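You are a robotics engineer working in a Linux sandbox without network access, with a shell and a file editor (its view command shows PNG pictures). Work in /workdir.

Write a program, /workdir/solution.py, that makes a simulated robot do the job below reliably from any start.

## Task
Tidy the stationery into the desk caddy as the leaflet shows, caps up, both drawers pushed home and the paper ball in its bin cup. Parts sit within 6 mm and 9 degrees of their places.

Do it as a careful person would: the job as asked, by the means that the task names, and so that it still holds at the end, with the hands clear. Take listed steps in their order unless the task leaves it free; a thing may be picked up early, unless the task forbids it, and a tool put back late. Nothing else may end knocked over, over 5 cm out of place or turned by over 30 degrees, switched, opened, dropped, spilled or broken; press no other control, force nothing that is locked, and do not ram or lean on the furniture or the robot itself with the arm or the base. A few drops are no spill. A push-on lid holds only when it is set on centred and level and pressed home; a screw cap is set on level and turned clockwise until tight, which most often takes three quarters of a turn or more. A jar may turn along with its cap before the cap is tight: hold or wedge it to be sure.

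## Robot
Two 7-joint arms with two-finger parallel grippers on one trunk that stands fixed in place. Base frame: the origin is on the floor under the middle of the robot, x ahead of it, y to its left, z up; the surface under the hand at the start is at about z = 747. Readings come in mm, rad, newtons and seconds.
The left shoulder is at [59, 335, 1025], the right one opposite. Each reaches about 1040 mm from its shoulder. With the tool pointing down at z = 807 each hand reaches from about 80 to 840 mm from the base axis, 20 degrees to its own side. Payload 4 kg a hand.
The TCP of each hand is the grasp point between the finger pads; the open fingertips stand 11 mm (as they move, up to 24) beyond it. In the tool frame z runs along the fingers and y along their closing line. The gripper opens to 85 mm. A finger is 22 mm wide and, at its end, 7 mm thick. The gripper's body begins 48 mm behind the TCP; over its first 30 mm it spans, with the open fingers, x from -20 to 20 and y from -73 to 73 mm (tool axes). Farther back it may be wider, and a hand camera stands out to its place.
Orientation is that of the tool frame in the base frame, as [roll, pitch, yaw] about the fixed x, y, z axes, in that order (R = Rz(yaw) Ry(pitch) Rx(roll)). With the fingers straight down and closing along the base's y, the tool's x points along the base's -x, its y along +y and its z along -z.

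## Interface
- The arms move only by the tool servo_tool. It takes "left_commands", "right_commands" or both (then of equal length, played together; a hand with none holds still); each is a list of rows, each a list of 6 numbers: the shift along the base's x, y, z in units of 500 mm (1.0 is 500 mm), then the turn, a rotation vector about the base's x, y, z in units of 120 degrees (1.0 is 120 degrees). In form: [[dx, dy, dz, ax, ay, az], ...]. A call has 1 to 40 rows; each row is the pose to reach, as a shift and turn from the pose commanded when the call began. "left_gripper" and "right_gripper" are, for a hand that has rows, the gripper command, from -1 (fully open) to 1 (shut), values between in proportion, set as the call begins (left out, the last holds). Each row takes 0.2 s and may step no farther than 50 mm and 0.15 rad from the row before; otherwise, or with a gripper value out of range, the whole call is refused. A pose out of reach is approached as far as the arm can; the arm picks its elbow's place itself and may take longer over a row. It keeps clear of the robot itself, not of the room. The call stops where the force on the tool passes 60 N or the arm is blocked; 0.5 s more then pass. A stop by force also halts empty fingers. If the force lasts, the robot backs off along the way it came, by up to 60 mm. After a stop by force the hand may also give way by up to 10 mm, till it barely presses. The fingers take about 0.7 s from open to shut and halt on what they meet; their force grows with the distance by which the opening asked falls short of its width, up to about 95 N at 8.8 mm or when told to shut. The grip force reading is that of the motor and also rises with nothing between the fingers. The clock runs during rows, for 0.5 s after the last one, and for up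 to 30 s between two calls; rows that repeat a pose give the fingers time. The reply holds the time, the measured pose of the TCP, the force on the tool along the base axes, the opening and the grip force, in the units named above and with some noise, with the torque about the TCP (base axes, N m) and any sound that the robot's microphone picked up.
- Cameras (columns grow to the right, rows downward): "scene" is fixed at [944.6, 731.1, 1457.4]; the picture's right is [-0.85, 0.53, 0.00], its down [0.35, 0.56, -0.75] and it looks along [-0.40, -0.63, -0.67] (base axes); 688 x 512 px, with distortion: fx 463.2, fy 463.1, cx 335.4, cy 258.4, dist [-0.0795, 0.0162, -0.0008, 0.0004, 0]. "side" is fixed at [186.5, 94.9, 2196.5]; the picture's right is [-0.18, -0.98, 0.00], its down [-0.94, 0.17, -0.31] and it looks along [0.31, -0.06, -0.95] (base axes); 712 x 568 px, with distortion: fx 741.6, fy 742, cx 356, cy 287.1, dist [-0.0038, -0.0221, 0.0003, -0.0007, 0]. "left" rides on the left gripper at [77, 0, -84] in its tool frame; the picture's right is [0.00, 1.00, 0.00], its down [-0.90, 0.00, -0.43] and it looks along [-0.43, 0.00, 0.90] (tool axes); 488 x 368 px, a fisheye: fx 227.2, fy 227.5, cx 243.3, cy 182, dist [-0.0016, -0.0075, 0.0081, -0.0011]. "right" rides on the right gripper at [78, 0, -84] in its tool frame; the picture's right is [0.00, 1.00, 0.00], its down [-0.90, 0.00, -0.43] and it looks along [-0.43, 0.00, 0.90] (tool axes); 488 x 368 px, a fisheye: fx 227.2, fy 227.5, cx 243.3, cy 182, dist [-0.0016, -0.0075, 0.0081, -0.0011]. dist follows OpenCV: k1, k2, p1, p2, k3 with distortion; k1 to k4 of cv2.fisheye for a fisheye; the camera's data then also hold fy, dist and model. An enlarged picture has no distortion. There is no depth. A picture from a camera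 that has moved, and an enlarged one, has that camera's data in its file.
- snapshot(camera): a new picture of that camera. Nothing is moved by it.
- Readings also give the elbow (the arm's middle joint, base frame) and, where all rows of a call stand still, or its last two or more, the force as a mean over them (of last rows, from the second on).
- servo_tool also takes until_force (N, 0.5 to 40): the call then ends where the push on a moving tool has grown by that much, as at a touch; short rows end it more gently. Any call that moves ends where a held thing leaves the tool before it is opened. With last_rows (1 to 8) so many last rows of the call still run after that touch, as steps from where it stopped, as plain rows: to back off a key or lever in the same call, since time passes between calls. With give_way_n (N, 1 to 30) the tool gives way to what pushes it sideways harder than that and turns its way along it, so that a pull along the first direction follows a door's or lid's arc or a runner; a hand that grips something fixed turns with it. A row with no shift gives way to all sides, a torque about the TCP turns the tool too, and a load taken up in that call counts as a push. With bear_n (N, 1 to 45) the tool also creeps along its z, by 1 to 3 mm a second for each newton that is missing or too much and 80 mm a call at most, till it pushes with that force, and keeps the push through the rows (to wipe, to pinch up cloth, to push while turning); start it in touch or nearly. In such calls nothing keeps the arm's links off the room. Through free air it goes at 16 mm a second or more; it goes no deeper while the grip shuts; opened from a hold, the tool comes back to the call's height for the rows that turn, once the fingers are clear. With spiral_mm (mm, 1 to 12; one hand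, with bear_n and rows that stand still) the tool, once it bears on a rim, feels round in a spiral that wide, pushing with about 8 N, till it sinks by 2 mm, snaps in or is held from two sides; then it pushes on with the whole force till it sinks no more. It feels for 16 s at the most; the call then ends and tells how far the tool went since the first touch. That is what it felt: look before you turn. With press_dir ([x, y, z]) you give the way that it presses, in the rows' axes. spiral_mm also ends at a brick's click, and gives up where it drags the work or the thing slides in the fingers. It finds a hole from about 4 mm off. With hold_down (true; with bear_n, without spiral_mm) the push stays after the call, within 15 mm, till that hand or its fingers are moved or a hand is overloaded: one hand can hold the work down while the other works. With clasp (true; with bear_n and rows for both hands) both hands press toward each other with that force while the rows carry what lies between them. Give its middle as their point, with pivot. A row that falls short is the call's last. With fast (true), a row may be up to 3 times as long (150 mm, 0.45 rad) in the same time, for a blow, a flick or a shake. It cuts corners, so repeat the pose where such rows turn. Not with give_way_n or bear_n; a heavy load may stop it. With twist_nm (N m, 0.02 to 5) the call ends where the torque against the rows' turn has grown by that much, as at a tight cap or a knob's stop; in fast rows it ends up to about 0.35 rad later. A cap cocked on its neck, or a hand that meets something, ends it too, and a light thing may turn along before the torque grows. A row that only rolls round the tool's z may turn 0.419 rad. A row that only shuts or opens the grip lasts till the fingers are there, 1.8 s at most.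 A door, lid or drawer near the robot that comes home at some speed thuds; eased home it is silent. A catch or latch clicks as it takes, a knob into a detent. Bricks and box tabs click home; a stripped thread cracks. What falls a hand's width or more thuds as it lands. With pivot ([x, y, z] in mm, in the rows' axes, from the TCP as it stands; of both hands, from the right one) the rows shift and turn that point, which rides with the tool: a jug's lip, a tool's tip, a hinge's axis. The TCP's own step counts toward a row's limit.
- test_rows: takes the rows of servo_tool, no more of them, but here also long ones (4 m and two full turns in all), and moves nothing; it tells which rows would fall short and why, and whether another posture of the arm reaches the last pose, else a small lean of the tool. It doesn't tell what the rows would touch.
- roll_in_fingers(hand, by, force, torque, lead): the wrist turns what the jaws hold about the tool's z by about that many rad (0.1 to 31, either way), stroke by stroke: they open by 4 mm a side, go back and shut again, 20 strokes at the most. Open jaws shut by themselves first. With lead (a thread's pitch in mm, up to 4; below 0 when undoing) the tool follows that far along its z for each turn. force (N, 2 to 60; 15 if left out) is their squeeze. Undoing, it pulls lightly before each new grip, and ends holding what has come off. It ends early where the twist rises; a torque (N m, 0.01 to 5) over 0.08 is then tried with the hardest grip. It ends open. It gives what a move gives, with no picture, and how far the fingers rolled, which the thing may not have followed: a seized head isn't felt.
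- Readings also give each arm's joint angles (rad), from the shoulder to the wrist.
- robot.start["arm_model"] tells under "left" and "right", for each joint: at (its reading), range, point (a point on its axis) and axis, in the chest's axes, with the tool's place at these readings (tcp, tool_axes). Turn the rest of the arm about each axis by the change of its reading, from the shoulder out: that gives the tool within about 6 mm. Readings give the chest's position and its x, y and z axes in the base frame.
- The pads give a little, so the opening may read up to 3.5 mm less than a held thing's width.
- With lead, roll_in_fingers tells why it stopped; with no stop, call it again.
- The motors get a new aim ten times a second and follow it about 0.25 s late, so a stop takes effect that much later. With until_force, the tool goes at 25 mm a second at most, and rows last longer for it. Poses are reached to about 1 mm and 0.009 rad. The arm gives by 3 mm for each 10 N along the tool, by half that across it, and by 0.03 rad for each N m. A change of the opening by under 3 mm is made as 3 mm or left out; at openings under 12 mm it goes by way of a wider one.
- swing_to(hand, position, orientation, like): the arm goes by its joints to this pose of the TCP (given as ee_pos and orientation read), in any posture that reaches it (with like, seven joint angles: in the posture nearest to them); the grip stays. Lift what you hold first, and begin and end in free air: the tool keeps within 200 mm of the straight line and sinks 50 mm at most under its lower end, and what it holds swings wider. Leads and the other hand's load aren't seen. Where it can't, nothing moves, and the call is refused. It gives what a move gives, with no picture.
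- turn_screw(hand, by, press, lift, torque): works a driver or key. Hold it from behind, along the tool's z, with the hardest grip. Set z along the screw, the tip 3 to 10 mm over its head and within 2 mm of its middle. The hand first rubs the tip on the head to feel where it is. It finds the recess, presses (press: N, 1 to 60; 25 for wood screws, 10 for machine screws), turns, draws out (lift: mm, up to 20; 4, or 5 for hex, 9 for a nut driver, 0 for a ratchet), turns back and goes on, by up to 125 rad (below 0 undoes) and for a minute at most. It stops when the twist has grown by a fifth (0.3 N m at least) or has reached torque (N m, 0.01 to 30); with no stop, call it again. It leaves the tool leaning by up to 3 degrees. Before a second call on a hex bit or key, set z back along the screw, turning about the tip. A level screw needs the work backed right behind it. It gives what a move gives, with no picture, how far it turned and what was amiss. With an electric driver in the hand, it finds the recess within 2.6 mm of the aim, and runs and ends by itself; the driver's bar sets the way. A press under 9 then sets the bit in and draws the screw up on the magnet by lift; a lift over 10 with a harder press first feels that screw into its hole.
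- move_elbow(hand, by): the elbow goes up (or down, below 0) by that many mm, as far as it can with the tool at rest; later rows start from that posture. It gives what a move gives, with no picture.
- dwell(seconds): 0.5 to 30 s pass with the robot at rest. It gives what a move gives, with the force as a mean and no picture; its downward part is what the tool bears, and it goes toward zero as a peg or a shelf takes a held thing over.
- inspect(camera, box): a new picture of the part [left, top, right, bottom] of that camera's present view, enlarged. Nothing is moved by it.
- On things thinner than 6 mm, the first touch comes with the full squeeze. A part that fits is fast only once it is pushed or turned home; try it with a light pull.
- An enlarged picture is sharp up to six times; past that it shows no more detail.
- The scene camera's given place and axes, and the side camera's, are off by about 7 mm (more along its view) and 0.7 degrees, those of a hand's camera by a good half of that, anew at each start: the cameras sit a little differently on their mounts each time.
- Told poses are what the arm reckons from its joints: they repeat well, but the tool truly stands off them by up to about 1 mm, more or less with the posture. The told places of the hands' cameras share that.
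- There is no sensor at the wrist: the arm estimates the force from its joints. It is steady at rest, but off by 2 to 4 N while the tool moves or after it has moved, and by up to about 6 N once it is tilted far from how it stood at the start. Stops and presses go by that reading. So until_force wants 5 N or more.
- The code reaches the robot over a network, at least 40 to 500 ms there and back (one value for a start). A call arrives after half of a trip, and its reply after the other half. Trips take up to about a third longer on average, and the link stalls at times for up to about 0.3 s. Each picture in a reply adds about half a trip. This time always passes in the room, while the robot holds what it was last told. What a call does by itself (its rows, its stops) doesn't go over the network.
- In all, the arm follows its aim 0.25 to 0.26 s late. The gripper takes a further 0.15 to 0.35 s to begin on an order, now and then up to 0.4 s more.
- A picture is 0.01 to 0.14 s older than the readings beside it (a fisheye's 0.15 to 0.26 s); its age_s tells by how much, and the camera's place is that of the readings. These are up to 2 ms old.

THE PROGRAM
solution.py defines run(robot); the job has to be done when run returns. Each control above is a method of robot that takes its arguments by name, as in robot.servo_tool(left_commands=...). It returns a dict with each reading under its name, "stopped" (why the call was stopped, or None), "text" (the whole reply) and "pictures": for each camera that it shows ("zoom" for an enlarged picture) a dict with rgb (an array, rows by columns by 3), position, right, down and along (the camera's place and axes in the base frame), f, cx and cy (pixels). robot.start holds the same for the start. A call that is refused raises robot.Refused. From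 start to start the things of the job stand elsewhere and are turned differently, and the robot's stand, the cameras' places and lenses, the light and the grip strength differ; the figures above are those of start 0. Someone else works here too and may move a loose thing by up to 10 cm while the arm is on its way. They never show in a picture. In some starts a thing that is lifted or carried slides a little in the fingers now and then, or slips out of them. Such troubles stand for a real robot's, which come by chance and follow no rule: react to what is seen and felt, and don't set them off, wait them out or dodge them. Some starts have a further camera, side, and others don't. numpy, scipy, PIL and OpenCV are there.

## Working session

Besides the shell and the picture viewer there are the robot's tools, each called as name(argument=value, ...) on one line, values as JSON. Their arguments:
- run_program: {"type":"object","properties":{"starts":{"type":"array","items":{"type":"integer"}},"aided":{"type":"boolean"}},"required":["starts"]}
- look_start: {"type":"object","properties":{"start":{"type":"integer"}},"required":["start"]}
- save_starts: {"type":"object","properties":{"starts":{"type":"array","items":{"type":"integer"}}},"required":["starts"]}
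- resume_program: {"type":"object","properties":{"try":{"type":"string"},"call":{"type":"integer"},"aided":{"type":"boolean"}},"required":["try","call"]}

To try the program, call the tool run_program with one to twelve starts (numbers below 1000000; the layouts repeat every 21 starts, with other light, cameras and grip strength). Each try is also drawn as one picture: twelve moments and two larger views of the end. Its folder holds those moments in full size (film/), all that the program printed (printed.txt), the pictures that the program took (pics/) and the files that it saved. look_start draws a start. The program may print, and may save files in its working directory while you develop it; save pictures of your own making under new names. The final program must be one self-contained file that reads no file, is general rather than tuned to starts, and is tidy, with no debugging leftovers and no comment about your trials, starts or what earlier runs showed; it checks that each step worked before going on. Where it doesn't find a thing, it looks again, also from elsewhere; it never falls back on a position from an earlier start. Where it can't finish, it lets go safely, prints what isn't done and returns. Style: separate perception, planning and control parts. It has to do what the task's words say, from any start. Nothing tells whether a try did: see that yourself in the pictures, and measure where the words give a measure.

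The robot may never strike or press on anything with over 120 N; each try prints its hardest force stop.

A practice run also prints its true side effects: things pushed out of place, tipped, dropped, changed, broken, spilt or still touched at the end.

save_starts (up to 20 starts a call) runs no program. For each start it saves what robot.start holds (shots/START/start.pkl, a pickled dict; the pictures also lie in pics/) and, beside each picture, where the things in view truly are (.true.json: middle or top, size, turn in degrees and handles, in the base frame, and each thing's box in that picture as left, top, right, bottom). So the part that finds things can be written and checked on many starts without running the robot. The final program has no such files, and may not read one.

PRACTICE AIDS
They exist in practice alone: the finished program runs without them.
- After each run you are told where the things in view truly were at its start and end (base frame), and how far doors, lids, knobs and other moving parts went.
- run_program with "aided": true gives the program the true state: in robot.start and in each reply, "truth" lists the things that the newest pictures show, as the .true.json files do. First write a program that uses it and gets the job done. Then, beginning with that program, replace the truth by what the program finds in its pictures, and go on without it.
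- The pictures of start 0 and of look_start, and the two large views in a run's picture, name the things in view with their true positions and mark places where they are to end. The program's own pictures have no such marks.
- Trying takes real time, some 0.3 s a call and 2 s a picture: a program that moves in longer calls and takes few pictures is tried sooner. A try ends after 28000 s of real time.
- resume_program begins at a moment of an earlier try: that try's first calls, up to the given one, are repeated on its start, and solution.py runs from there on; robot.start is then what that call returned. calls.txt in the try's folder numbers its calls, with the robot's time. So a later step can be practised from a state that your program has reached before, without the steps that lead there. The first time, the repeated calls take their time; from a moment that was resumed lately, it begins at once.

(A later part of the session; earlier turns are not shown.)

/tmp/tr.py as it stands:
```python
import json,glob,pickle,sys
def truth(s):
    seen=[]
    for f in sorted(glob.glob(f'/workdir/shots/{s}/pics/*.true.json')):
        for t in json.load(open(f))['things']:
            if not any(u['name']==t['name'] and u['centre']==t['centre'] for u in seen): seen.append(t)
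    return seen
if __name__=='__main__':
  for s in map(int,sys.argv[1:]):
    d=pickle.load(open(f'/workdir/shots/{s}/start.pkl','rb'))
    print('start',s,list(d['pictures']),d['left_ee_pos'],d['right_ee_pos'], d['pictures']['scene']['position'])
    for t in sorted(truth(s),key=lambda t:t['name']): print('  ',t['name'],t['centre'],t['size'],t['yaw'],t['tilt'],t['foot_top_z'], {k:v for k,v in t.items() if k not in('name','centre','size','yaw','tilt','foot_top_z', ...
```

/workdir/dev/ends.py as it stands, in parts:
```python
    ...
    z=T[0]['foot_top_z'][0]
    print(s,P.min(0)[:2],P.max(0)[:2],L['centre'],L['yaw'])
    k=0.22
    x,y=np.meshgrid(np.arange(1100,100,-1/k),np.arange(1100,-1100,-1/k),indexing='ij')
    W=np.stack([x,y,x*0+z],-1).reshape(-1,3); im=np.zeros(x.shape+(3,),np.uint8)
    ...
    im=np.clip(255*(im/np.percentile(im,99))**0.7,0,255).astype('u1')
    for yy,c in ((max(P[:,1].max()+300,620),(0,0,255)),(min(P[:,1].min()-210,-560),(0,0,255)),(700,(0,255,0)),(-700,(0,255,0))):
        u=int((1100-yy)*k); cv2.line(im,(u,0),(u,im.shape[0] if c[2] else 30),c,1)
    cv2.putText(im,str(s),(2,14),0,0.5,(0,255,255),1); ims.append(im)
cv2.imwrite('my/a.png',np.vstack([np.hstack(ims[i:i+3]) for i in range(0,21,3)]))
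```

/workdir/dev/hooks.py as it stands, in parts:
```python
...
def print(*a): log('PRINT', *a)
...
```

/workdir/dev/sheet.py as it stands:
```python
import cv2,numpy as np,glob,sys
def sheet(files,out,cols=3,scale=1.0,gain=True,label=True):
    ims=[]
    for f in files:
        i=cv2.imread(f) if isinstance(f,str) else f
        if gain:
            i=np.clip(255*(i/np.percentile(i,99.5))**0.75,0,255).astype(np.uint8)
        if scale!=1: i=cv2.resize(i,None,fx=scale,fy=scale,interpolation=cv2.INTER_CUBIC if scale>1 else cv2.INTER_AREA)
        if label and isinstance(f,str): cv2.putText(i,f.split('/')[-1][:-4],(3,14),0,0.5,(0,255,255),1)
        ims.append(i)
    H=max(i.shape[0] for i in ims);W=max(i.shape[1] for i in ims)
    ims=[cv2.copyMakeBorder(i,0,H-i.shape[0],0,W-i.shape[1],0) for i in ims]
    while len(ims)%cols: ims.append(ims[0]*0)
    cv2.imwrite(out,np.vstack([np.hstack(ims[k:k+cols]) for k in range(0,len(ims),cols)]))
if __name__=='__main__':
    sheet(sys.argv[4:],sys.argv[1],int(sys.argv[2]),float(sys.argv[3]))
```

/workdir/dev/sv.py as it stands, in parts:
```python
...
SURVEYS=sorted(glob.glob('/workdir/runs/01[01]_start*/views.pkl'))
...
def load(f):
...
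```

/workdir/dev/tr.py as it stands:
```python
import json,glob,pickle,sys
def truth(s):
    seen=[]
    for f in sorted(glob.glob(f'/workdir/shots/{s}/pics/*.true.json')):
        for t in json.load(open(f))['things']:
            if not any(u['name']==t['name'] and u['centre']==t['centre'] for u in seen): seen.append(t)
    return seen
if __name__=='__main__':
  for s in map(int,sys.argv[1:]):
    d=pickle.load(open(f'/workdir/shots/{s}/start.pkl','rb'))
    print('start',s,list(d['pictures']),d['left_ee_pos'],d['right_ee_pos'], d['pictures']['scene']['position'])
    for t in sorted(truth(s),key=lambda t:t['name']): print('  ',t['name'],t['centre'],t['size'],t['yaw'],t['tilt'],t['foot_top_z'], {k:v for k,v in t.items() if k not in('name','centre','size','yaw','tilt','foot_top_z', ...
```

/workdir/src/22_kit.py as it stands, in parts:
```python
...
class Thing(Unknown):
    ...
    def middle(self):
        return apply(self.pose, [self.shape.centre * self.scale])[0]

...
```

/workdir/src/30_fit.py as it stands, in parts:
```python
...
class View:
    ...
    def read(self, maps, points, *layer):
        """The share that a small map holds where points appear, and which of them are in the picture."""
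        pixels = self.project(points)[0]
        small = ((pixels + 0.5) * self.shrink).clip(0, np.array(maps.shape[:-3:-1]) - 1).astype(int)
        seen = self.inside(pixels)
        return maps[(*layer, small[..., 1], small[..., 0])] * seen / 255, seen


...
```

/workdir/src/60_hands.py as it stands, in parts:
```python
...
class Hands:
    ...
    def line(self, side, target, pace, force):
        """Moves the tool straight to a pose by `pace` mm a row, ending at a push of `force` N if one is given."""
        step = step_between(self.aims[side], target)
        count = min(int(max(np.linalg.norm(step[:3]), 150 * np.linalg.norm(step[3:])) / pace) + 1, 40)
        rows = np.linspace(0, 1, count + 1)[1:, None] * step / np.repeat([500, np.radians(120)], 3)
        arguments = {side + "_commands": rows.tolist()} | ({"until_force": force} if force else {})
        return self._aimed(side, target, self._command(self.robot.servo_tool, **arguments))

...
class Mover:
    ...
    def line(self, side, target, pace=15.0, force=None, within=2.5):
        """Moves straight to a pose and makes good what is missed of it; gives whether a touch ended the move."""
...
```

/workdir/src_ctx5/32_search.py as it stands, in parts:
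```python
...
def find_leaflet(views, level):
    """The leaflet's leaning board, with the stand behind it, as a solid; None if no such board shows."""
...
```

```bash
cd /workdir && cat dev/lib.py; grep -n "class Solids" -A70 src/10_geometry.py; grep -n "def dev_checkpoint" -A32 dev/hooks.py
```

```text
import sys,glob,pickle,os,time
sys.path.insert(0,'/workdir/dev')
_parts=sorted(glob.glob('/workdir/src/*.py'))
for _p in _parts: exec(compile(open(_p).read(),_p,'exec'))
np.set_printoptions(precision=2,suppress=True,linewidth=170)
def draw(view,things,others=Solids(),k=1,gain=True):
    im=view.image[:,:,::-1].copy()
    if gain: im=255*(im/np.percentile(im,99.5)).clip(0,1)**0.7
    im=cv2.resize(im.astype(np.uint8),None,fx=k,fy=k,interpolation=cv2.INTER_CUBIC)
    for t in things:
        m=Match(t,view,sum((u.solids(1.0) for u in things if u is not t),others),3)
        if not len(m.points): continue
        near=(m.strength*np.exp(-0.5*(m.offsets/np.maximum(1,.45*m.fineness)[:,None])**2)).max(1)
        for p,n in zip(m.pixels,near): cv2.circle(im,tuple(int(round(x*16)) for x in (p+.5)*k-.5),14,(0,255,0) if n>0.4 else (0,0,255),-1,cv2.LINE_AA,4)
    return im
def fitdims(build,x0,things,views,doubts,prior=2.0,rounds=(3,2,1.2,.8,.5,.5),free=None):
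    """alternate pose fits and Gauss-Newton on the shape's dimensions (dict name->value)"""
    x=dict(x0); names=[n for n in x if free is None or n in free]
    cols={};count=len(names)
    for u,d in doubts.items(): cols[u]=slice(count,count+d.shape[1]); count+=d.shape[1]
    change=np.zeros(count)
    for reach in rounds:
      for it in range(3):
        sh=build(x); alts=[build({**x,n:x[n]+1e-4}) for n in names]
        N=np.eye(count); b=-change.copy()
        for t in things:
          t.shape=sh
          for v in views:
            w=max(.7,.5*reach*v.focal/v.project(t.pose[:3,3])[1]); m=Match(t,v,Solids(),2.5*w)
            if len(m.points)<4: continue
            world,miss,wt=m.pull(w); g=m.gradient(world); rows=np.zeros((len(world),count))
            for u,blk in _effects(m,world):
                if u in doubts: rows[:,cols[u]]=blk@doubts[u]
            for i,a in enumerate(alts):
                if len(a.edges)!=len(sh.edges): continue
                t.shape=a; p=outline(t,v.pose[:3,3])[0][m.index]; t.shape=sh
                rows[:,i]=np.sum(g*((p-m.points)@t.pose[:3,:3].T*t.scale),1)/1e-4*prior
            wt=wt/(0.5+w**2+(0.4*m.fineness)**2); N+=rows.T@(rows*wt[:,None]); b+=rows.T@(wt*miss)
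        st=np.linalg.solve(N,b); change+=st
        for i,n in enumerate(names): x[n]+=st[i]*prior
        for u,d in doubts.items():
            mv=d@st[cols[u]]; u.pose,u.scale=nudged(u.pose,mv[:6]),u.scale*(1+mv[6])
    for t in things: t.shape=build(x)
    sd=np.sqrt(np.diag(np.linalg.inv(N)))[:len(names)]*prior
    print(' '.join(f'{n}={x[n]:.2f}'+(f'(±{e:.1f})' if e>0.15 else '') for n,e in zip(names,sd)))
    return x
class T0(Unknown):
    def __init__(s,shape,pose,scale): Unknown.__init__(s,pose,scale); s.shape=shape
    def solids(s,grow=0.): return s.shape.solids.placed(s.pose,s.scale,grow)
NOBALLS=np.zeros((0,4))
72:class Solids:
73-    """Boxes and upright cylinders, each in a frame of its own."""
74-
75-    def __init__(self, poses=(), halves=(), rounds=()):
76-        self.poses = np.reshape(poses, (-1, 4, 4))
77-        self.halves = np.reshape(halves, (-1, 3))
78-        self.rounds = np.array(rounds, bool)
79-
80-    def __add__(self, other):
81-        return Solids(np.r_[self.poses, other.poses], np.r_[self.halves, other.halves],
82-                      np.r_[self.rounds, other.rounds])
83-
84-    def placed(self, pose, scale=1.0, grow=0.0):
85-        own = frame(self.poses[:, :3, :3], self.poses[:, :3, 3] * scale)
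86-        return Solids(pose @ own, np.maximum(self.halves * scale + grow, 0.01), self.rounds)
87-
88-    def spans(self, starts, ends):
89-        """Where the ways from starts to ends enter and leave each solid, as shares of the way."""
90-        back = inverse(self.poses)
91-        start = apply(back, starts)
92-        way = apply(back, ends) - start + 1e-9
93-        half = self.halves[:, None]
94-        faces = (-half - start) / way, (half - start) / way
95-        enter, leave = np.minimum(*faces).max(-1), np.maximum(*faces).min(-1)
96-        a = np.sum(way[..., :2] ** 2, -1)
97-        b = np.sum(way[..., :2] * start[..., :2], -1)
98-        square = b * b - a * (np.sum(start[..., :2] ** 2, -1) - half[..., 0] ** 2)
99-        root = np.sign(square) * np.sqrt(np.abs(square))
100-        round_ = self.rounds[:, None]
101-        return (np.where(round_, np.maximum(enter, (-b - root) / a), enter),
102-                np.where(round_, np.minimum(leave, (-b + root) / a), leave))
103-
104-    def hides(self, points, eye):
105-        """Which points have a solid between themselves and the eye."""
106-        enter, leave = self.spans(points, eye[None])
107-        return (np.maximum(enter, 0) < np.minimum(leave, 1)).any(0)
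108-
109-    def bounds(self):
110-        """The lowest and the highest corner of the box round all solids."""
111-        axes = self.poses[:, :3, :3]
112-        boxed = np.sum(np.abs(axes) * self.halves[:, None], -1)
113-        rounded = np.linalg.norm(axes[..., :2], axis=-1) * self.halves[:, :1] + np.abs(axes[..., 2]) * self.halves[:, 2:]
114-        extent = np.where(self.rounds[:, None], rounded, boxed)
115-        return np.min(self.poses[:, :3, 3] - extent, 0), np.max(self.poses[:, :3, 3] + extent, 0)
116-
117-    def clearance(self, balls, most=30.0):
118-        """How far balls (..., 4) stay from the nearest solid; anything past `most` counts as that."""
119-        flat = np.reshape(balls, (-1, 4))
120-        nearest = np.full(len(flat), float(most))
121-        x, y, z, radius = np.ascontiguousarray(flat.T)
122-        reach = radius + most
123-        lows, highs = (x - reach, y - reach, z - reach), (x + reach, y + reach, z + reach)
124-        least, greatest = np.min(lows, 1, initial=np.inf), np.max(highs, 1, initial=-np.inf)
125-        extents = np.sum(np.abs(self.poses[:, :3, :3]) * self.halves[:, None], -1)
126-        low, high = self.poses[:, :3, 3] - extents, self.poses[:, :3, 3] + extents
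127-        for i in np.flatnonzero(np.all((high > least) & (low < greatest), 1)):
128-            near = np.flatnonzero((lows[2] < high[i, 2]) & (lows[1] < high[i, 1]) & (highs[1] > low[i, 1]))
129-            near = near[(lows[0][near] < high[i, 0]) & (highs[0][near] > low[i, 0])]
130-            local = (flat[near, :3] - self.poses[i, :3, 3]) @ self.poses[i, :3, :3]
131-            u, v, w = (np.abs(local) - self.halves[i]).T
132-            if self.rounds[i]:
133-                u, v = np.hypot(local[:, 0], local[:, 1]) - self.halves[i, 0], -np.inf
134-            outside = np.sqrt(np.maximum(u, 0) ** 2 + np.maximum(v, 0) ** 2 + np.maximum(w, 0) ** 2)
135-            inside = np.minimum(np.maximum(np.maximum(u, v), w), 0)
136-            nearest[near] = np.minimum(nearest[near], outside + inside - radius[near])
137-        return nearest.reshape(np.shape(balls)[:-1])
138-
139-
140-def block(low, high, round_=False):
141-    """One solid between two corners."""
142-    return Solids(frame(None, np.add(low, high) / 2), np.subtract(high, low) / 2, [round_])
56:def dev_checkpoint(job, part):
57-    d = job.desk
58-    st = dict(things=[(t.pose, t.scale, t.known, t.stowed, t.oriented) for t in [d.caddy] + d.parts], level=d.level, ground=d.ground, calls=_D['calls'],
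59-              leaflet=(d.leaflet.poses, d.leaflet.halves, d.leaflet.rounds), cams={s: (c.pose, c.white) for s, c in job.hands.cameras.items()},
60-              pictures={s: {k: (v if k != 'rgb' else v[:, :, :1] * 0) for k, v in job.hands.lenses[s].items()} for s in SIDES},
61-              start={k: v for k, v in _D['start'].items() if k not in ('pictures', 'text', 'truth')})
62-    pickle.dump(st, open(f"state{_D['calls']:04d}.pkl", 'wb')); log('CHECKPOINT', part.kind.name, f"rt {time.time() - _D['t0']:.0f} cpu {time.process_time():.0f}")
63-def dev_resume(job):
64-    st = _D.get('state')
65-    if not st: return False
66-    d = job.desk
67-    for t, v in zip([d.caddy] + d.parts, st['things']): t.pose, t.scale, t.known, t.stowed, t.oriented = v
68-    d.level, d.ground, d.leaflet = st['level'], st['ground'], Solids(*st['leaflet']); d.fence([type('T', (), dict(middle=g)) for g in st['ground']])
69-    for s, c in job.hands.cameras.items(): c.pose, c.white = st['cams'][s]
70-    job.hands.reading = _D['reading']; job.hands.aims = {s: job.hands.pose(s) for s in SIDES}; _D['calls'] = st['calls']
71-    return True
72-_run = run
73-def run(robot):
74-    _D['start'] = robot.start
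75-    if robot.start['time_s'] > 0 and CONFIG.get('state'):
76-        st = _D['state'] = pickle.load(open(CONFIG['state'], 'rb')); _D['reading'] = robot.start
77-        class Proxy:
78-            start = dict(st['start'], pictures=st['pictures'])
79-            def __getattr__(self, name): return getattr(_D['robot'], name)
80-        _D['robot'] = robot; _D['start'] = Proxy.start; robot = Proxy()
81-    try: CONFIG.get('main', _run)(robot)
82-    except Exception: log(traceback.format_exc()); builtins.print(traceback.format_exc()[-600:])
83-    log('END', __import__('resource').getrusage(0).ru_maxrss // 1000, 'MB', f"rt {time.time() - _D['t0']:.0f} cpu {time.process_time():.0f}")
```

```bash
cd /workdir && cat src/44_plan.py
```

```text
@dataclass
class Stop:
    """A pose at which a part is taken up or let go, with the offsets by which it leaves there."""
    pose: np.ndarray
    cost: float = 0.0
    out: float = None     # in the caddy: how far short of its seat
    lane: np.ndarray = None


@dataclass
class Reach:
    """One hand at one stop."""
    stop: Stop
    side: str
    tool: np.ndarray
    width: float


@dataclass
class Hold:
    """A part in a hand, with its pose in the tool's frame."""
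    side: str
    part: Thing
    inside: np.ndarray
    width: float


class Planner:
    """Finds how to get a part to a goal, by way of the desk where one grip can't do it."""

    REGRIP = 2.5

    def __init__(self, arms, desk):
        self.arms, self.desk = arms, desk
        self._grips = {}

    def grips(self, part):
        if part not in self._grips:
            self._grips[part] = all_grips(part)
        return self._grips[part]

    def seats(self, part):
        """The stops in the caddy. A drawer may be let go part way in, the ball above the cup's floor."""
        return [Stop(self.desk.seat(part, out), 0.01 * out, out) for out in part.kind.outs]

    def spots(self, part, shunned, count=12):
        """Free places on the desk that both hands reach well, spread apart and away from the shunned solids."""
        desk = self.desk
        hull = cv2.convexHull(desk.ground.astype(np.float32))
        points = grid(np.arange(360, 760, 20), np.arange(-540, 541, 20), [desk.level + 15])
        points = points[[cv2.pointPolygonTest(hull, tuple(point[:2]), True) > -30 for point in points]]
        room, apart = (solids.clearance(as_balls(points, part.radius), most)
                       for solids, most in ((desk.obstacles(part), 90), (shunned, 120)))
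        costs = 0.008 * (90 - room) + 0.02 * (120 - apart) + 0.001 * np.linalg.norm(points[:, :2] - (500, 0), axis=1)
        chosen = []
        for i in np.argsort(costs):
            spread = all(np.linalg.norm(points[i] - points[j]) > 75 for j in chosen)
            if min(room[i], apart[i]) > 4 and len(chosen) < count and spread:
                chosen.append(i)
        return points[chosen] - 15 * EZ, costs[chosen]

    def rests(self, part, shunned=Solids()):
        """The stops at which a part may be set down on the desk."""
        kind, stops = part.kind, []
        spots, costs = self.spots(part, shunned)
        level = kind.slides and part.pose[2, 2] > 0.9
        for rank, up in enumerate(kind.ups[:1 if level else kind.steady]):
            count = 12 // min(kind.turns, 12) if abs(up[2]) else 12
            for pose in part.resting(up, np.arange(count) * np.pi / 6):
                stops += [Stop(shifted(pose, spot), cost + 0.3 * (rank > 0)) for spot, cost in zip(spots, costs)]
        return stops

    def lane(self, part, stop, ignored=()):
        """The offsets along which a part leaves a stop for free air; None if something stands in that way."""
        desk, corners = self.desk, [np.zeros(3)]
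        if stop.out is not None:
            corners.append(desk.way(part) * (part.kind.depth * part.scale - stop.out + 14))
        around, skin = desk.obstacles(part, *ignored), part.skin(stop.pose)
        for rise in range(0 if corners[-1][2] else 45, 150, 15):
            top = corners[-1] + rise * EZ
            if around.clearance(skin + np.r_[top, 0]).min() > 10:
                break
        lane = np.array(corners + [top])
        if stop.out is not None:
            swept = skin + as_balls(along(lane, 12))[:, None]
            seated = [other for other in desk.parts if other.seated]
            if desk.solids(part, desk.caddy, *seated, *ignored).clearance(swept).min() < 5:
                return None
        return lane

    def rate(self, arm, tools, widths, lane, solids, opening=2 * GAP, floors=0.8):
        """Postures at the lane's end and their costs, for a hand that works at each of the tool poses."""
        joints, costs = np.zeros((len(tools), 2 * len(arm.SWIVELS), 7)), np.full((len(tools), 2 * len(arm.SWIVELS)), np.inf)
        back = -tools[:, None, :3, 2] * np.linspace(0, BACK_OFF, 4)[:, None] * (opening > 0)
        offsets = np.broadcast_to(along(lane, 18), (len(tools),) + along(lane, 18).shape)
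        room, alive = np.full(len(tools), 8.0), np.arange(len(tools))
        for extra, shifts in ((opening, back[:, :1]), (opening, back[:, 1:]), (0, offsets)):
            balls = carried(tools[alive], hand_balls(widths[alive] + extra))[:, None] + as_balls(shifts[alive])[:, :, None]
            floor = np.min(balls[..., 2] - balls[..., 3], (1, 2), initial=np.inf) - self.desk.level
            room[alive] = np.minimum(room[alive], solids.clearance(balls, 8).min((1, 2), initial=8))
            alive = alive[(room[alive] > 0.8) & (floor > np.broadcast_to(floors, len(tools))[alive])]
        if len(alive):
            poses = [shifted(tools[alive], shift) for shift in (back[alive, -1], *lane)]
            found, strains = (np.array(column) for column in zip(*map(arm.postures, poses)))
            strain = strains.max(0) + 0.3 * np.ptp(found, axis=0).max(-1) ** 2
            strain[np.ptp(found, axis=0).max(-1) > 1.1] = np.inf
            strain[solids.clearance(arm.link_balls(found[1])[1], 15).min(-1) < 12] = np.inf
            joints[alive], costs[alive] = found[-1], strain + 1.5 * (1 - room[alive, None] / 8) ** 2
        return joints, costs

    def guess(self, part, grips, stops):
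        """A lower bound on the cost of each twin of each grip of each hand at each stop."""
        held = part.kind.twins[:, None] @ grips.tools
        low = carried(held, hand_balls(grips.widths)[:, LOWEST] + grips.floors[:, None, None] * (0, 0, 0, 1))
        bounds = np.full((len(stops), len(self.arms)) + held.shape[:2], np.inf, np.float32)
        for bound, stop in zip(bounds, stops):
            down = held[..., :3, 2] @ -stop.pose[2, :3]
            fit_ = down > -0.1
            fit_[fit_] = np.min(low[fit_] @ np.r_[stop.pose[2, :3], -1], -1) + stop.pose[2, 3] > self.desk.level
            tools = stop.pose @ held[fit_]
            for row, arm in zip(bound, self.arms.values()):
                span = np.linalg.norm(arm.wrist(tools) - arm.shoulder, axis=-1)
                row[fit_] = np.where(span < arm.reach, 0.8 * (1 - down[fit_]) + (span / arm.reach) ** 12, np.inf)
            yield bound

    def push(self, drawer, stroke, ignored=()):
        """The cost, the side and the pose of the tool with shut fingers that best push a drawer home over a stroke."""
        desk = self.desk
        tools, way = desk.seat(drawer) @ pushes(drawer), desk.way(drawer)
        heights = tools[:, 2, 3] + fingertip(0) * tools[:, 2, 2] - desk.level
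        lane = np.array([np.zeros(3), stroke * way, stroke * way + 50 * EZ])
        costs = [self.rate(arm, tools, np.zeros(len(tools)), lane, desk.obstacles(drawer, *ignored), 0)[1].min(-1)
                 + 1.5 * np.abs(0.3 + tools[:, :3, 2] @ way) + 0.03 * heights for arm in self.arms.values()]
        hand, best = np.unravel_index(np.argmin(costs), np.shape(costs))
        return np.min(costs), list(self.arms)[hand], tools[best]

    def effort(self, part, ignored=()):
        """What it would cost to get a part into its seat if the ignored parts weren't there."""
        reaches, cost = self.plan(part, self.seats(part), ignored=ignored)
        if reaches and part.kind.slides:
            cost += self.push(part, reaches[-1].stop.out + 12, ignored)[0]
        return cost

    def blockers(self, part):
        """The fewest loose parts that have to go before a part can get to its seat; None if that doesn't help."""
        if np.isfinite(self.effort(part)):
            return []
        mouth = self.desk.seat(part, 100)[:3, 3]
        going = sorted((other for other in self.desk.loose() if other is not part),
                       key=lambda other: -min(np.linalg.norm(other.middle - site) for site in (mouth, part.middle)))
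        cost = self.effort(part, going)
        if not np.isfinite(cost):
            return None
        for other in list(going):
            fewer = [each for each in going if each is not other]
            if self.effort(part, fewer) <= cost + self.REGRIP + 1:
                going = fewer
        return going[::-1]

    def awkwardness(self, poses):
        """By how many mm the work at the caddy would be too far off, or too near the leaflet, at each of the poses."""
        desk = self.desk
        points = apply(poses, np.r_[grid((-75, 75), (-45, 45), [50]), grid((-30, 30), [FRONT - 90], [20])])
        shoulders = np.array([arm.shoulder for arm in self.arms.values()])
        spans = np.linalg.norm(points[:, :, None, :2] - shoulders[:, :2], axis=-1)
        room = (desk.leaflet + desk.unseen).clearance(as_balls(points), 130)
        return np.max([spans.min(-1) - 800, spans.max(-1) - 960, 125 - room], (0, 2))

    def haul(self):
        """The poses through which to drag the caddy to a handier place, by the least way and past the fewest parts."""
        desk, caddy = self.desk, self.desk.caddy
        cup = apply(caddy.pose, [np.r_[CUP, 0] * caddy.scale])[0]
        moves = grid(np.arange(-240, 81, 20), np.arange(-200, 201, 20), [0], np.radians(np.arange(-90, 91, 10)))
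        moves = moves[:, None] * np.linspace(0, 1, 7)[:, None]
        paths = frame(turn(EZ, moves[..., 3]), cup + moves[..., :3]) @ shifted(caddy.pose, -cup)
        costs = np.linalg.norm(apply(paths[:, -1], [caddy.shape.centre])[:, 0] - caddy.middle, axis=1) / 50
        costs += 2 * np.abs(moves[:, -1, 3]) + self.awkwardness(paths[:, -1]).clip(0) / 8
        best = np.argsort(costs)[:120]
        costs = costs[best] + [1.5 * len(self.swept(path)[0]) for path in paths[best]]
        return paths[best[costs.argmin()]]

    def swept(self, path):
        """The loose parts that lie in the room that the caddy needs along a path, and that room."""
        solids = sum((self.desk.caddy.shape.solids.placed(pose, self.desk.caddy.scale) for pose in path[1:]),
                     self.desk.footprint(path[-1]))
        return [part for part in self.desk.loose() if solids.clearance(part.skin(part.pose), 9).min() < 8], solids

    def handle(self, path):
        """The side, and the tool's pose in the caddy's frame, that best drag the caddy along a path."""
        desk, grips = self.desk, cup_grips(self.desk.caddy)
        riding, widths = [part for part in desk.parts if part.seated], np.full(len(grips), CUP_WALL)
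        lane, costs = np.array([np.zeros(3), 10 * EZ]), []
        for arm in self.arms.values():
            rated = [self.rate(arm, path[0] @ grips, widths, lane, desk.obstacles(desk.caddy))]
            rated += [self.rate(arm, pose @ grips, widths, lane, desk.obstacles(desk.caddy, *riding)) for pose in path[3::3]]
            joints, strains = (np.array(column) for column in zip(*rated))
            costs.append(np.min(strains.max(0) + 0.3 * np.ptp(joints, axis=0).max(-1) ** 2, -1) + grips[:, 2, 2])
        if not np.isfinite(np.min(costs)):
            raise Setback("no hand can drag the caddy")
        hand, best = np.unravel_index(np.argmin(costs), np.shape(costs))
        return list(self.arms)[hand], grips[best]

    def plan(self, part, goals, hold=None, ignored=()):
        """The reaches, in turn taking up and letting go, that bring the part to one of the goals, and their cost."""
        if not goals:
            return None, np.inf
        grips, solids = self.grips(part), self.desk.obstacles(part, *ignored)
        if hold:
            grips = grips + Grips(inverse(hold.inside)[None], [hold.width], [0.0], [-2.0])
        search = Regrips(self, part, grips, solids, ignored)
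        start = None if hold else search.add([Stop(part.pose)])[0]
        first = np.full((len(self.arms), len(grips.costs)), np.inf if hold else 0.0)
        if hold:
            first[list(self.arms).index(hold.side), -1] = 0
        ends = search.add(goals)
        reaches, cost = search.best(start, first.ravel(), [], ends)
        if cost > self.REGRIP + 3:
            between = search.add(self.rests(part))
            reaches, cost = search.best(start, first.ravel(), between, ends)
        return reaches, cost


def along(corners, step):
    """Points at most a step apart on the lines through the corners."""
    pieces = [np.linspace(a, b, int(np.linalg.norm(b - a) / step) + 2)[1:] for a, b in zip(corners, corners[1:])]
    return np.concatenate([corners[:1], *pieces])


class Regrips:
    """A cheapest-way search over stops and holds (a hand with a grip) that checks only what it comes to use."""

    def __init__(self, planner, part, grips, solids, ignored):
        self.planner, self.part, self.grips, self.solids, self.ignored = planner, part, grips, solids, ignored
        self.stops = []
        self.costs = np.zeros((0, len(planner.arms) * len(grips.costs)), np.float32)
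        self.twins = np.zeros(self.costs.shape, np.int8)     # the best twin, or -1 while unchecked
        self.hold_costs = np.tile(grips.costs, len(planner.arms)).astype(np.float32)
        self.bounds = []

    def add(self, stops):
        costs = [bound.min(1).ravel() for bound in self.planner.guess(self.part, self.grips, stops)]
        self.costs = np.r_[self.costs, np.reshape(costs, (-1, self.costs.shape[1]))]
        self.twins = np.r_[self.twins, np.full((len(stops), self.costs.shape[1]), -1, np.int8)]
        self.stops += stops
        return list(range(len(self.stops) - len(stops), len(self.stops)))

    def check(self, index, holds):
        """Replaces the guessed costs of some holds at a stop by the true ones."""
        stop, count = self.stops[index], len(self.grips.costs)
        if stop.lane is None:
            stop.lane = self.planner.lane(self.part, stop, self.ignored)
        if stop.lane is None:
            self.costs[index], self.twins[index] = np.inf, 0
            return
        bounds = next(self.planner.guess(self.part, self.grips, [stop]))
        for hand, arm in enumerate(self.planner.arms.values()):
            grips = holds[holds // count == hand] % count
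            costs = bounds[hand][:, grips]
            twin, column = np.nonzero(np.isfinite(costs))
            tools = stop.pose @ self.part.kind.twins[twin] @ self.grips.tools[grips[column]]
            costs[twin, column] += self.planner.rate(arm, tools, self.grips.widths[grips[column]], stop.lane,
                                                     self.solids, floors=self.grips.floors[grips[column]])[1].min(-1)
            self.costs[index, hand * count + grips] = costs.min(0)
            self.twins[index, hand * count + grips] = costs.argmin(0)

    def cheapest(self, start, first, between, ends):
        """The cheapest chain as things are known: its links (stop, hold, cost of each hold there) and its cost."""
        fixed = np.array([stop.cost for stop in self.stops], np.float32)[:, None]
        so_far = [(first if start is None else self.costs[start]) + self.hold_costs]
        arrivals, middle = [], self.costs[between]
        for _ in range(3 if between else 0):
            arrivals.append((so_far[-1] + middle).min(1, keepdims=True) + fixed[between] + self.planner.REGRIP)
            so_far.append((arrivals[-1] + middle).min(0) + self.hold_costs)
        totals = np.array(so_far)[:, None] + (self.costs[ends] + fixed[ends])
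        layer, end, hold = np.unravel_index(totals.argmin(), totals.shape)
        links = [(ends[end], hold, totals[layer, end])]
        for layer in range(layer, 0, -1):
            row = np.argmin(arrivals[layer - 1][:, 0] + middle[:, hold])
            links.append((between[row], hold, links[-1][2] - so_far[layer] + middle[row] + self.hold_costs))
            hold = np.argmin(so_far[layer - 1] + middle[row])
            links.append((between[row], hold, so_far[layer - 1] + middle[row]))
        if start is not None:
            links.append((start, hold, links[-1][2]))
        return links[::-1], totals.min()

    def best(self, start, first, between, ends):
        for _ in range(400):
            with np.errstate(invalid="ignore"):
                links, cost = self.cheapest(start, first, between, ends)
            unchecked = [link for link in links if self.twins[link[:2]] < 0]
            if not np.isfinite(cost):
                break
            if not unchecked:
                return [self.reach(index, hold) for index, hold, _ in links], float(cost)
            outer = [link for link in unchecked if link[0] not in between]
            for index, hold, merits in outer or unchecked:
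                open_ = np.flatnonzero((self.twins[index] < 0) & np.isfinite(merits))
                batch = (300 if outer else 60) // int(np.sqrt(self.part.kind.turns))
                self.check(index, np.union1d(open_[np.argsort(merits[open_])[:batch]], [hold]))
        return None, np.inf

    def reach(self, index, hold):
        hand, grip = divmod(hold, len(self.grips.costs))
        stop = self.stops[index]
        tool = stop.pose @ self.part.kind.twins[self.twins[index, hold]] @ self.grips.tools[grip]
        return Reach(stop, list(self.planner.arms)[hand], tool, self.grips.widths[grip])
```

```bash
cd /workdir && cat > dev/leaflets.py <<'E'
exec(open('/workdir/dev/sv.py').read())
import re
out={}
for d in sorted(glob.glob('/workdir/runs/0[12]*_start*')):
    f=sorted(glob.glob(d+'/state*.pkl'))
    if f:
        st=pickle.load(open(f[0],'rb')); out.setdefault(int(d.split('start')[1])%21,[]).append((d,st['leaflet'],st['ground'],None))
for f in SURVEYS:
    V,th,Z,s,cams,tiles,L=load(f); S=find_leaflet(tiles,750.)
    out.setdefault(int(f.split('start')[1].split('/')[0])%21,[]).append((f,(S.poses,S.halves,S.rounds),np.array([t.middle[:2] for t in th.values()]),L))
pickle.dump(out,open('/tmp/leaflets.pkl','wb'))
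for n in sorted(out):
    for d,(P,H,_),g,L in out[n]:
        if not len(P): print(n,d,'none'); continue
        c=P[0][:3,3]+P[0][:3,2]*H[0][2]
        print(n,d[14:26],c.round(),H[0].round(),np.degrees(np.arctan2(P[0][1,0],P[0][0,0])).round(),L and (L['centre'],L['yaw'],L['size']))
E
OMP_NUM_THREADS=1 python3 dev/leaflets.py
```

```text
0 017_start63 [835. 345. 895.] [235. 175.  92.] -79.0 None
0 010_start42/ [829. 354. 895.] [232. 175.  92.] -79.0 ([850.0, 360.0, 884.0], -79.0, [432.0, 198.0, 273.0])
1 012_start1 [892. 241. 895.] [230. 175.  92.] -92.0 None
1 014_start1 [892. 241. 895.] [230. 175.  92.] -92.0 None
1 015_start64 [886. 246. 895.] [237. 176.  92.] -92.0 None
2 017_start65 [983.  94. 895.] [225. 175.  92.] -100.0 None
2 011_start44/ [989.  95. 895.] [229. 175.  92.] -100.0 ([1002.0, 91.0, 876.0], -101.0, [411.0, 188.0, 259.0])
3 017_start66 [986. 258. 895.] [224. 174.  92.] -88.0 None
3 011_start45/ [984. 258. 895.] [224. 176.  92.] -88.0 ([991.0, 260.0, 866.0], -88.0, [397.0, 182.0, 250.0])
4 017_start67 [980. -63. 895.] [236. 175.  92.] -97.0 None
4 011_start46/ [ 970. -161.  895.] [251. 175.  92.] -96.0 ([1005.0, -67.0, 887.0], -98.0, [433.0, 199.0, 274.0])
5 023_start68 [938.  70. 895.] [224. 176.  92.] -93.0 None
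5 024_start68 [938.  70. 895.] [224. 176.  92.] -93.0 None
5 011_start47/ [944.  77. 895.] [223. 173.  92.] -95.0 ([959.0, 71.0, 880.0], -93.0, [399.0, 183.0, 252.0])
6 017_start69 [849. 284. 895.] [226. 175.  92.] -84.0 None
7 023_start70 [888. 273. 895.] [224. 175.  92.] -84.0 None
7 025_start70 [887. 271. 895.] [224. 176.  92.] -84.0 None
8 023_start71 [904. 349. 895.] [225. 175.  92.] -77.0 None
8 024_start71 [904. 351. 895.] [225. 175.  92.] -77.0 None
9 023_start72 [904. 281. 895.] [241. 176.  92.] -82.0 None
9 025_start72 [905. 280. 895.] [240. 175.  92.] -82.0 None
10 025_start73 [857. 314. 895.] [239. 175.  92.] -79.0 None
11 015_start74 [894. 320. 895.] [226. 175.  92.] -94.0 None
12 025_start75 [874. 375. 895.] [236. 176.  92.] -83.0 None
13 015_start76 [840. 297. 895.] [223. 175.  92.] -88.0 None
13 011_start55/ [842. 297. 895.] [223. 175.  92.] -89.0 ([855.0, 295.0, 873.0], -89.0, [413.0, 190.0, 261.0])
14 011_start56/ [818. 129. 895.] [231. 177.  92.] -91.0 ([840.0, 121.0, 880.0], -90.0, [436.0, 200.0, 275.0])
15 023_start78 [851. 196. 895.] [226. 175.  92.] -88.0 None
15 025_start78 [850. 194. 895.] [226. 176.  92.] -88.0 None
15 011_start57/ [842. 199. 895.] [229. 176.  92.] -86.0 ([871.0, 194.0, 890.0], -86.0, [413.0, 189.0, 261.0])
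16 017_start79 [886. 229. 895.] [233. 175.  92.] -94.0 None
16 011_start58/ [880. 250. 895.] [225. 175.  92.] -95.0 ([902.0, 227.0, 891.0], -94.0, [431.0, 198.0, 272.0])
17 023_start80 [974.  61. 895.] [233. 177.  92.] -99.0 None
17 025_start80 [974.  61. 895.] [233. 175.  92.] -99.0 None
17 011_start59/ [995. 140. 895.] [243. 176.  92.] -97.0 ([1008.0, 51.0, 891.0], -96.0, [455.0, 209.0, 287.0])
18 011_start60/ [832. 333. 895.] [226. 176.  92.] -81.0 ([847.0, 336.0, 875.0], -81.0, [388.0, 178.0, 245.0])
19 011_start61/ [882. 272. 895.] [240. 176.  92.] -96.0 ([914.0, 273.0, 899.0], -96.0, [445.0, 204.0, 281.0])
20 015_start83 [868. 252. 895.] [224. 176.  92.] -87.0 None
20 011_start62/ [863. 255. 895.] [224. 176.  92.] -86.0 ([886.0, 258.0, 885.0], -86.0, [412.0, 189.0, 260.0])
```

```bash
cd /workdir && python3 - <<'E'
s=open('dev/ends.py').read()
s=s.replace("ims=[]","ims=[]; LF=pickle.load(open('/tmp/leaflets.pkl','rb'))").replace("    print(s,P.min","    0 and print(s,P.min")
a=s.index("    for yy,c in"); b=s.index("    cv2.putText")
s=s[:a]+"""    _,(PP,H,_),g,_=LF[s][0]; c=(PP[0][:3,3]+PP[0][:3,2]*H[0][2])[:2]; ey=-PP[0][:2,0]; ex=np.array([ey[1],-ey[0]])
    G=(P[:,:2]-c)@np.c_[ex,ey]; print(s,G.min(0).round(),G.max(0).round())
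    px=lambda u,v:tuple(int(a) for a in ((1100-(c+u*ex+v*ey))*k)[::-1])
    for v,col in((430,(0,0,255)),(G[:,1].min()-210,(0,0,255)),(-850,(0,255,0))): cv2.line(im,px(-900,v),px(300,v),col,1)
    cv2.line(im,px(100,-900),px(100,430),(0,0,255),1)
"""+s[b:]
s=s.replace("np.arange(1100,100,-1/k)","np.arange(1100,200,-1/k)")
open('dev/ends.py','w').write(s)
E
python3 dev/ends.py
```

```text
0 [-403. -681.] [-68. 113.]
1 [-484. -681.] [-86. 158.]
2 [-459. -648.] [-161.  198.]
3 [-480. -670.] [-123.  177.]
4 [-453. -590.] [-169.  188.]
5 [-457. -671.] [-125.  215.]
6 [-432. -739.] [-79. 152.]
7 [-450. -648.] [-104.  226.]
8 [-539. -565.] [-152.  175.]
9 [-478. -748.] [-88. 108.]
10 [-456. -639.] [-104.  186.]
11 [-432. -714.] [-91. 128.]
12 [-495. -605.] [-115.  201.]
13 [-473. -684.] [-81. 124.]
14 [-461. -718.] [-60. 157.]
15 [-442. -690.] [-153.  122.]
16 [-454. -655.] [-92. 202.]
17 [-397. -646.] [-35. 179.]
18 [-426. -752.] [-124.  130.]
19 [-448. -780.] [-112.  108.]
20 [-439. -610.] [-95. 204.]
```

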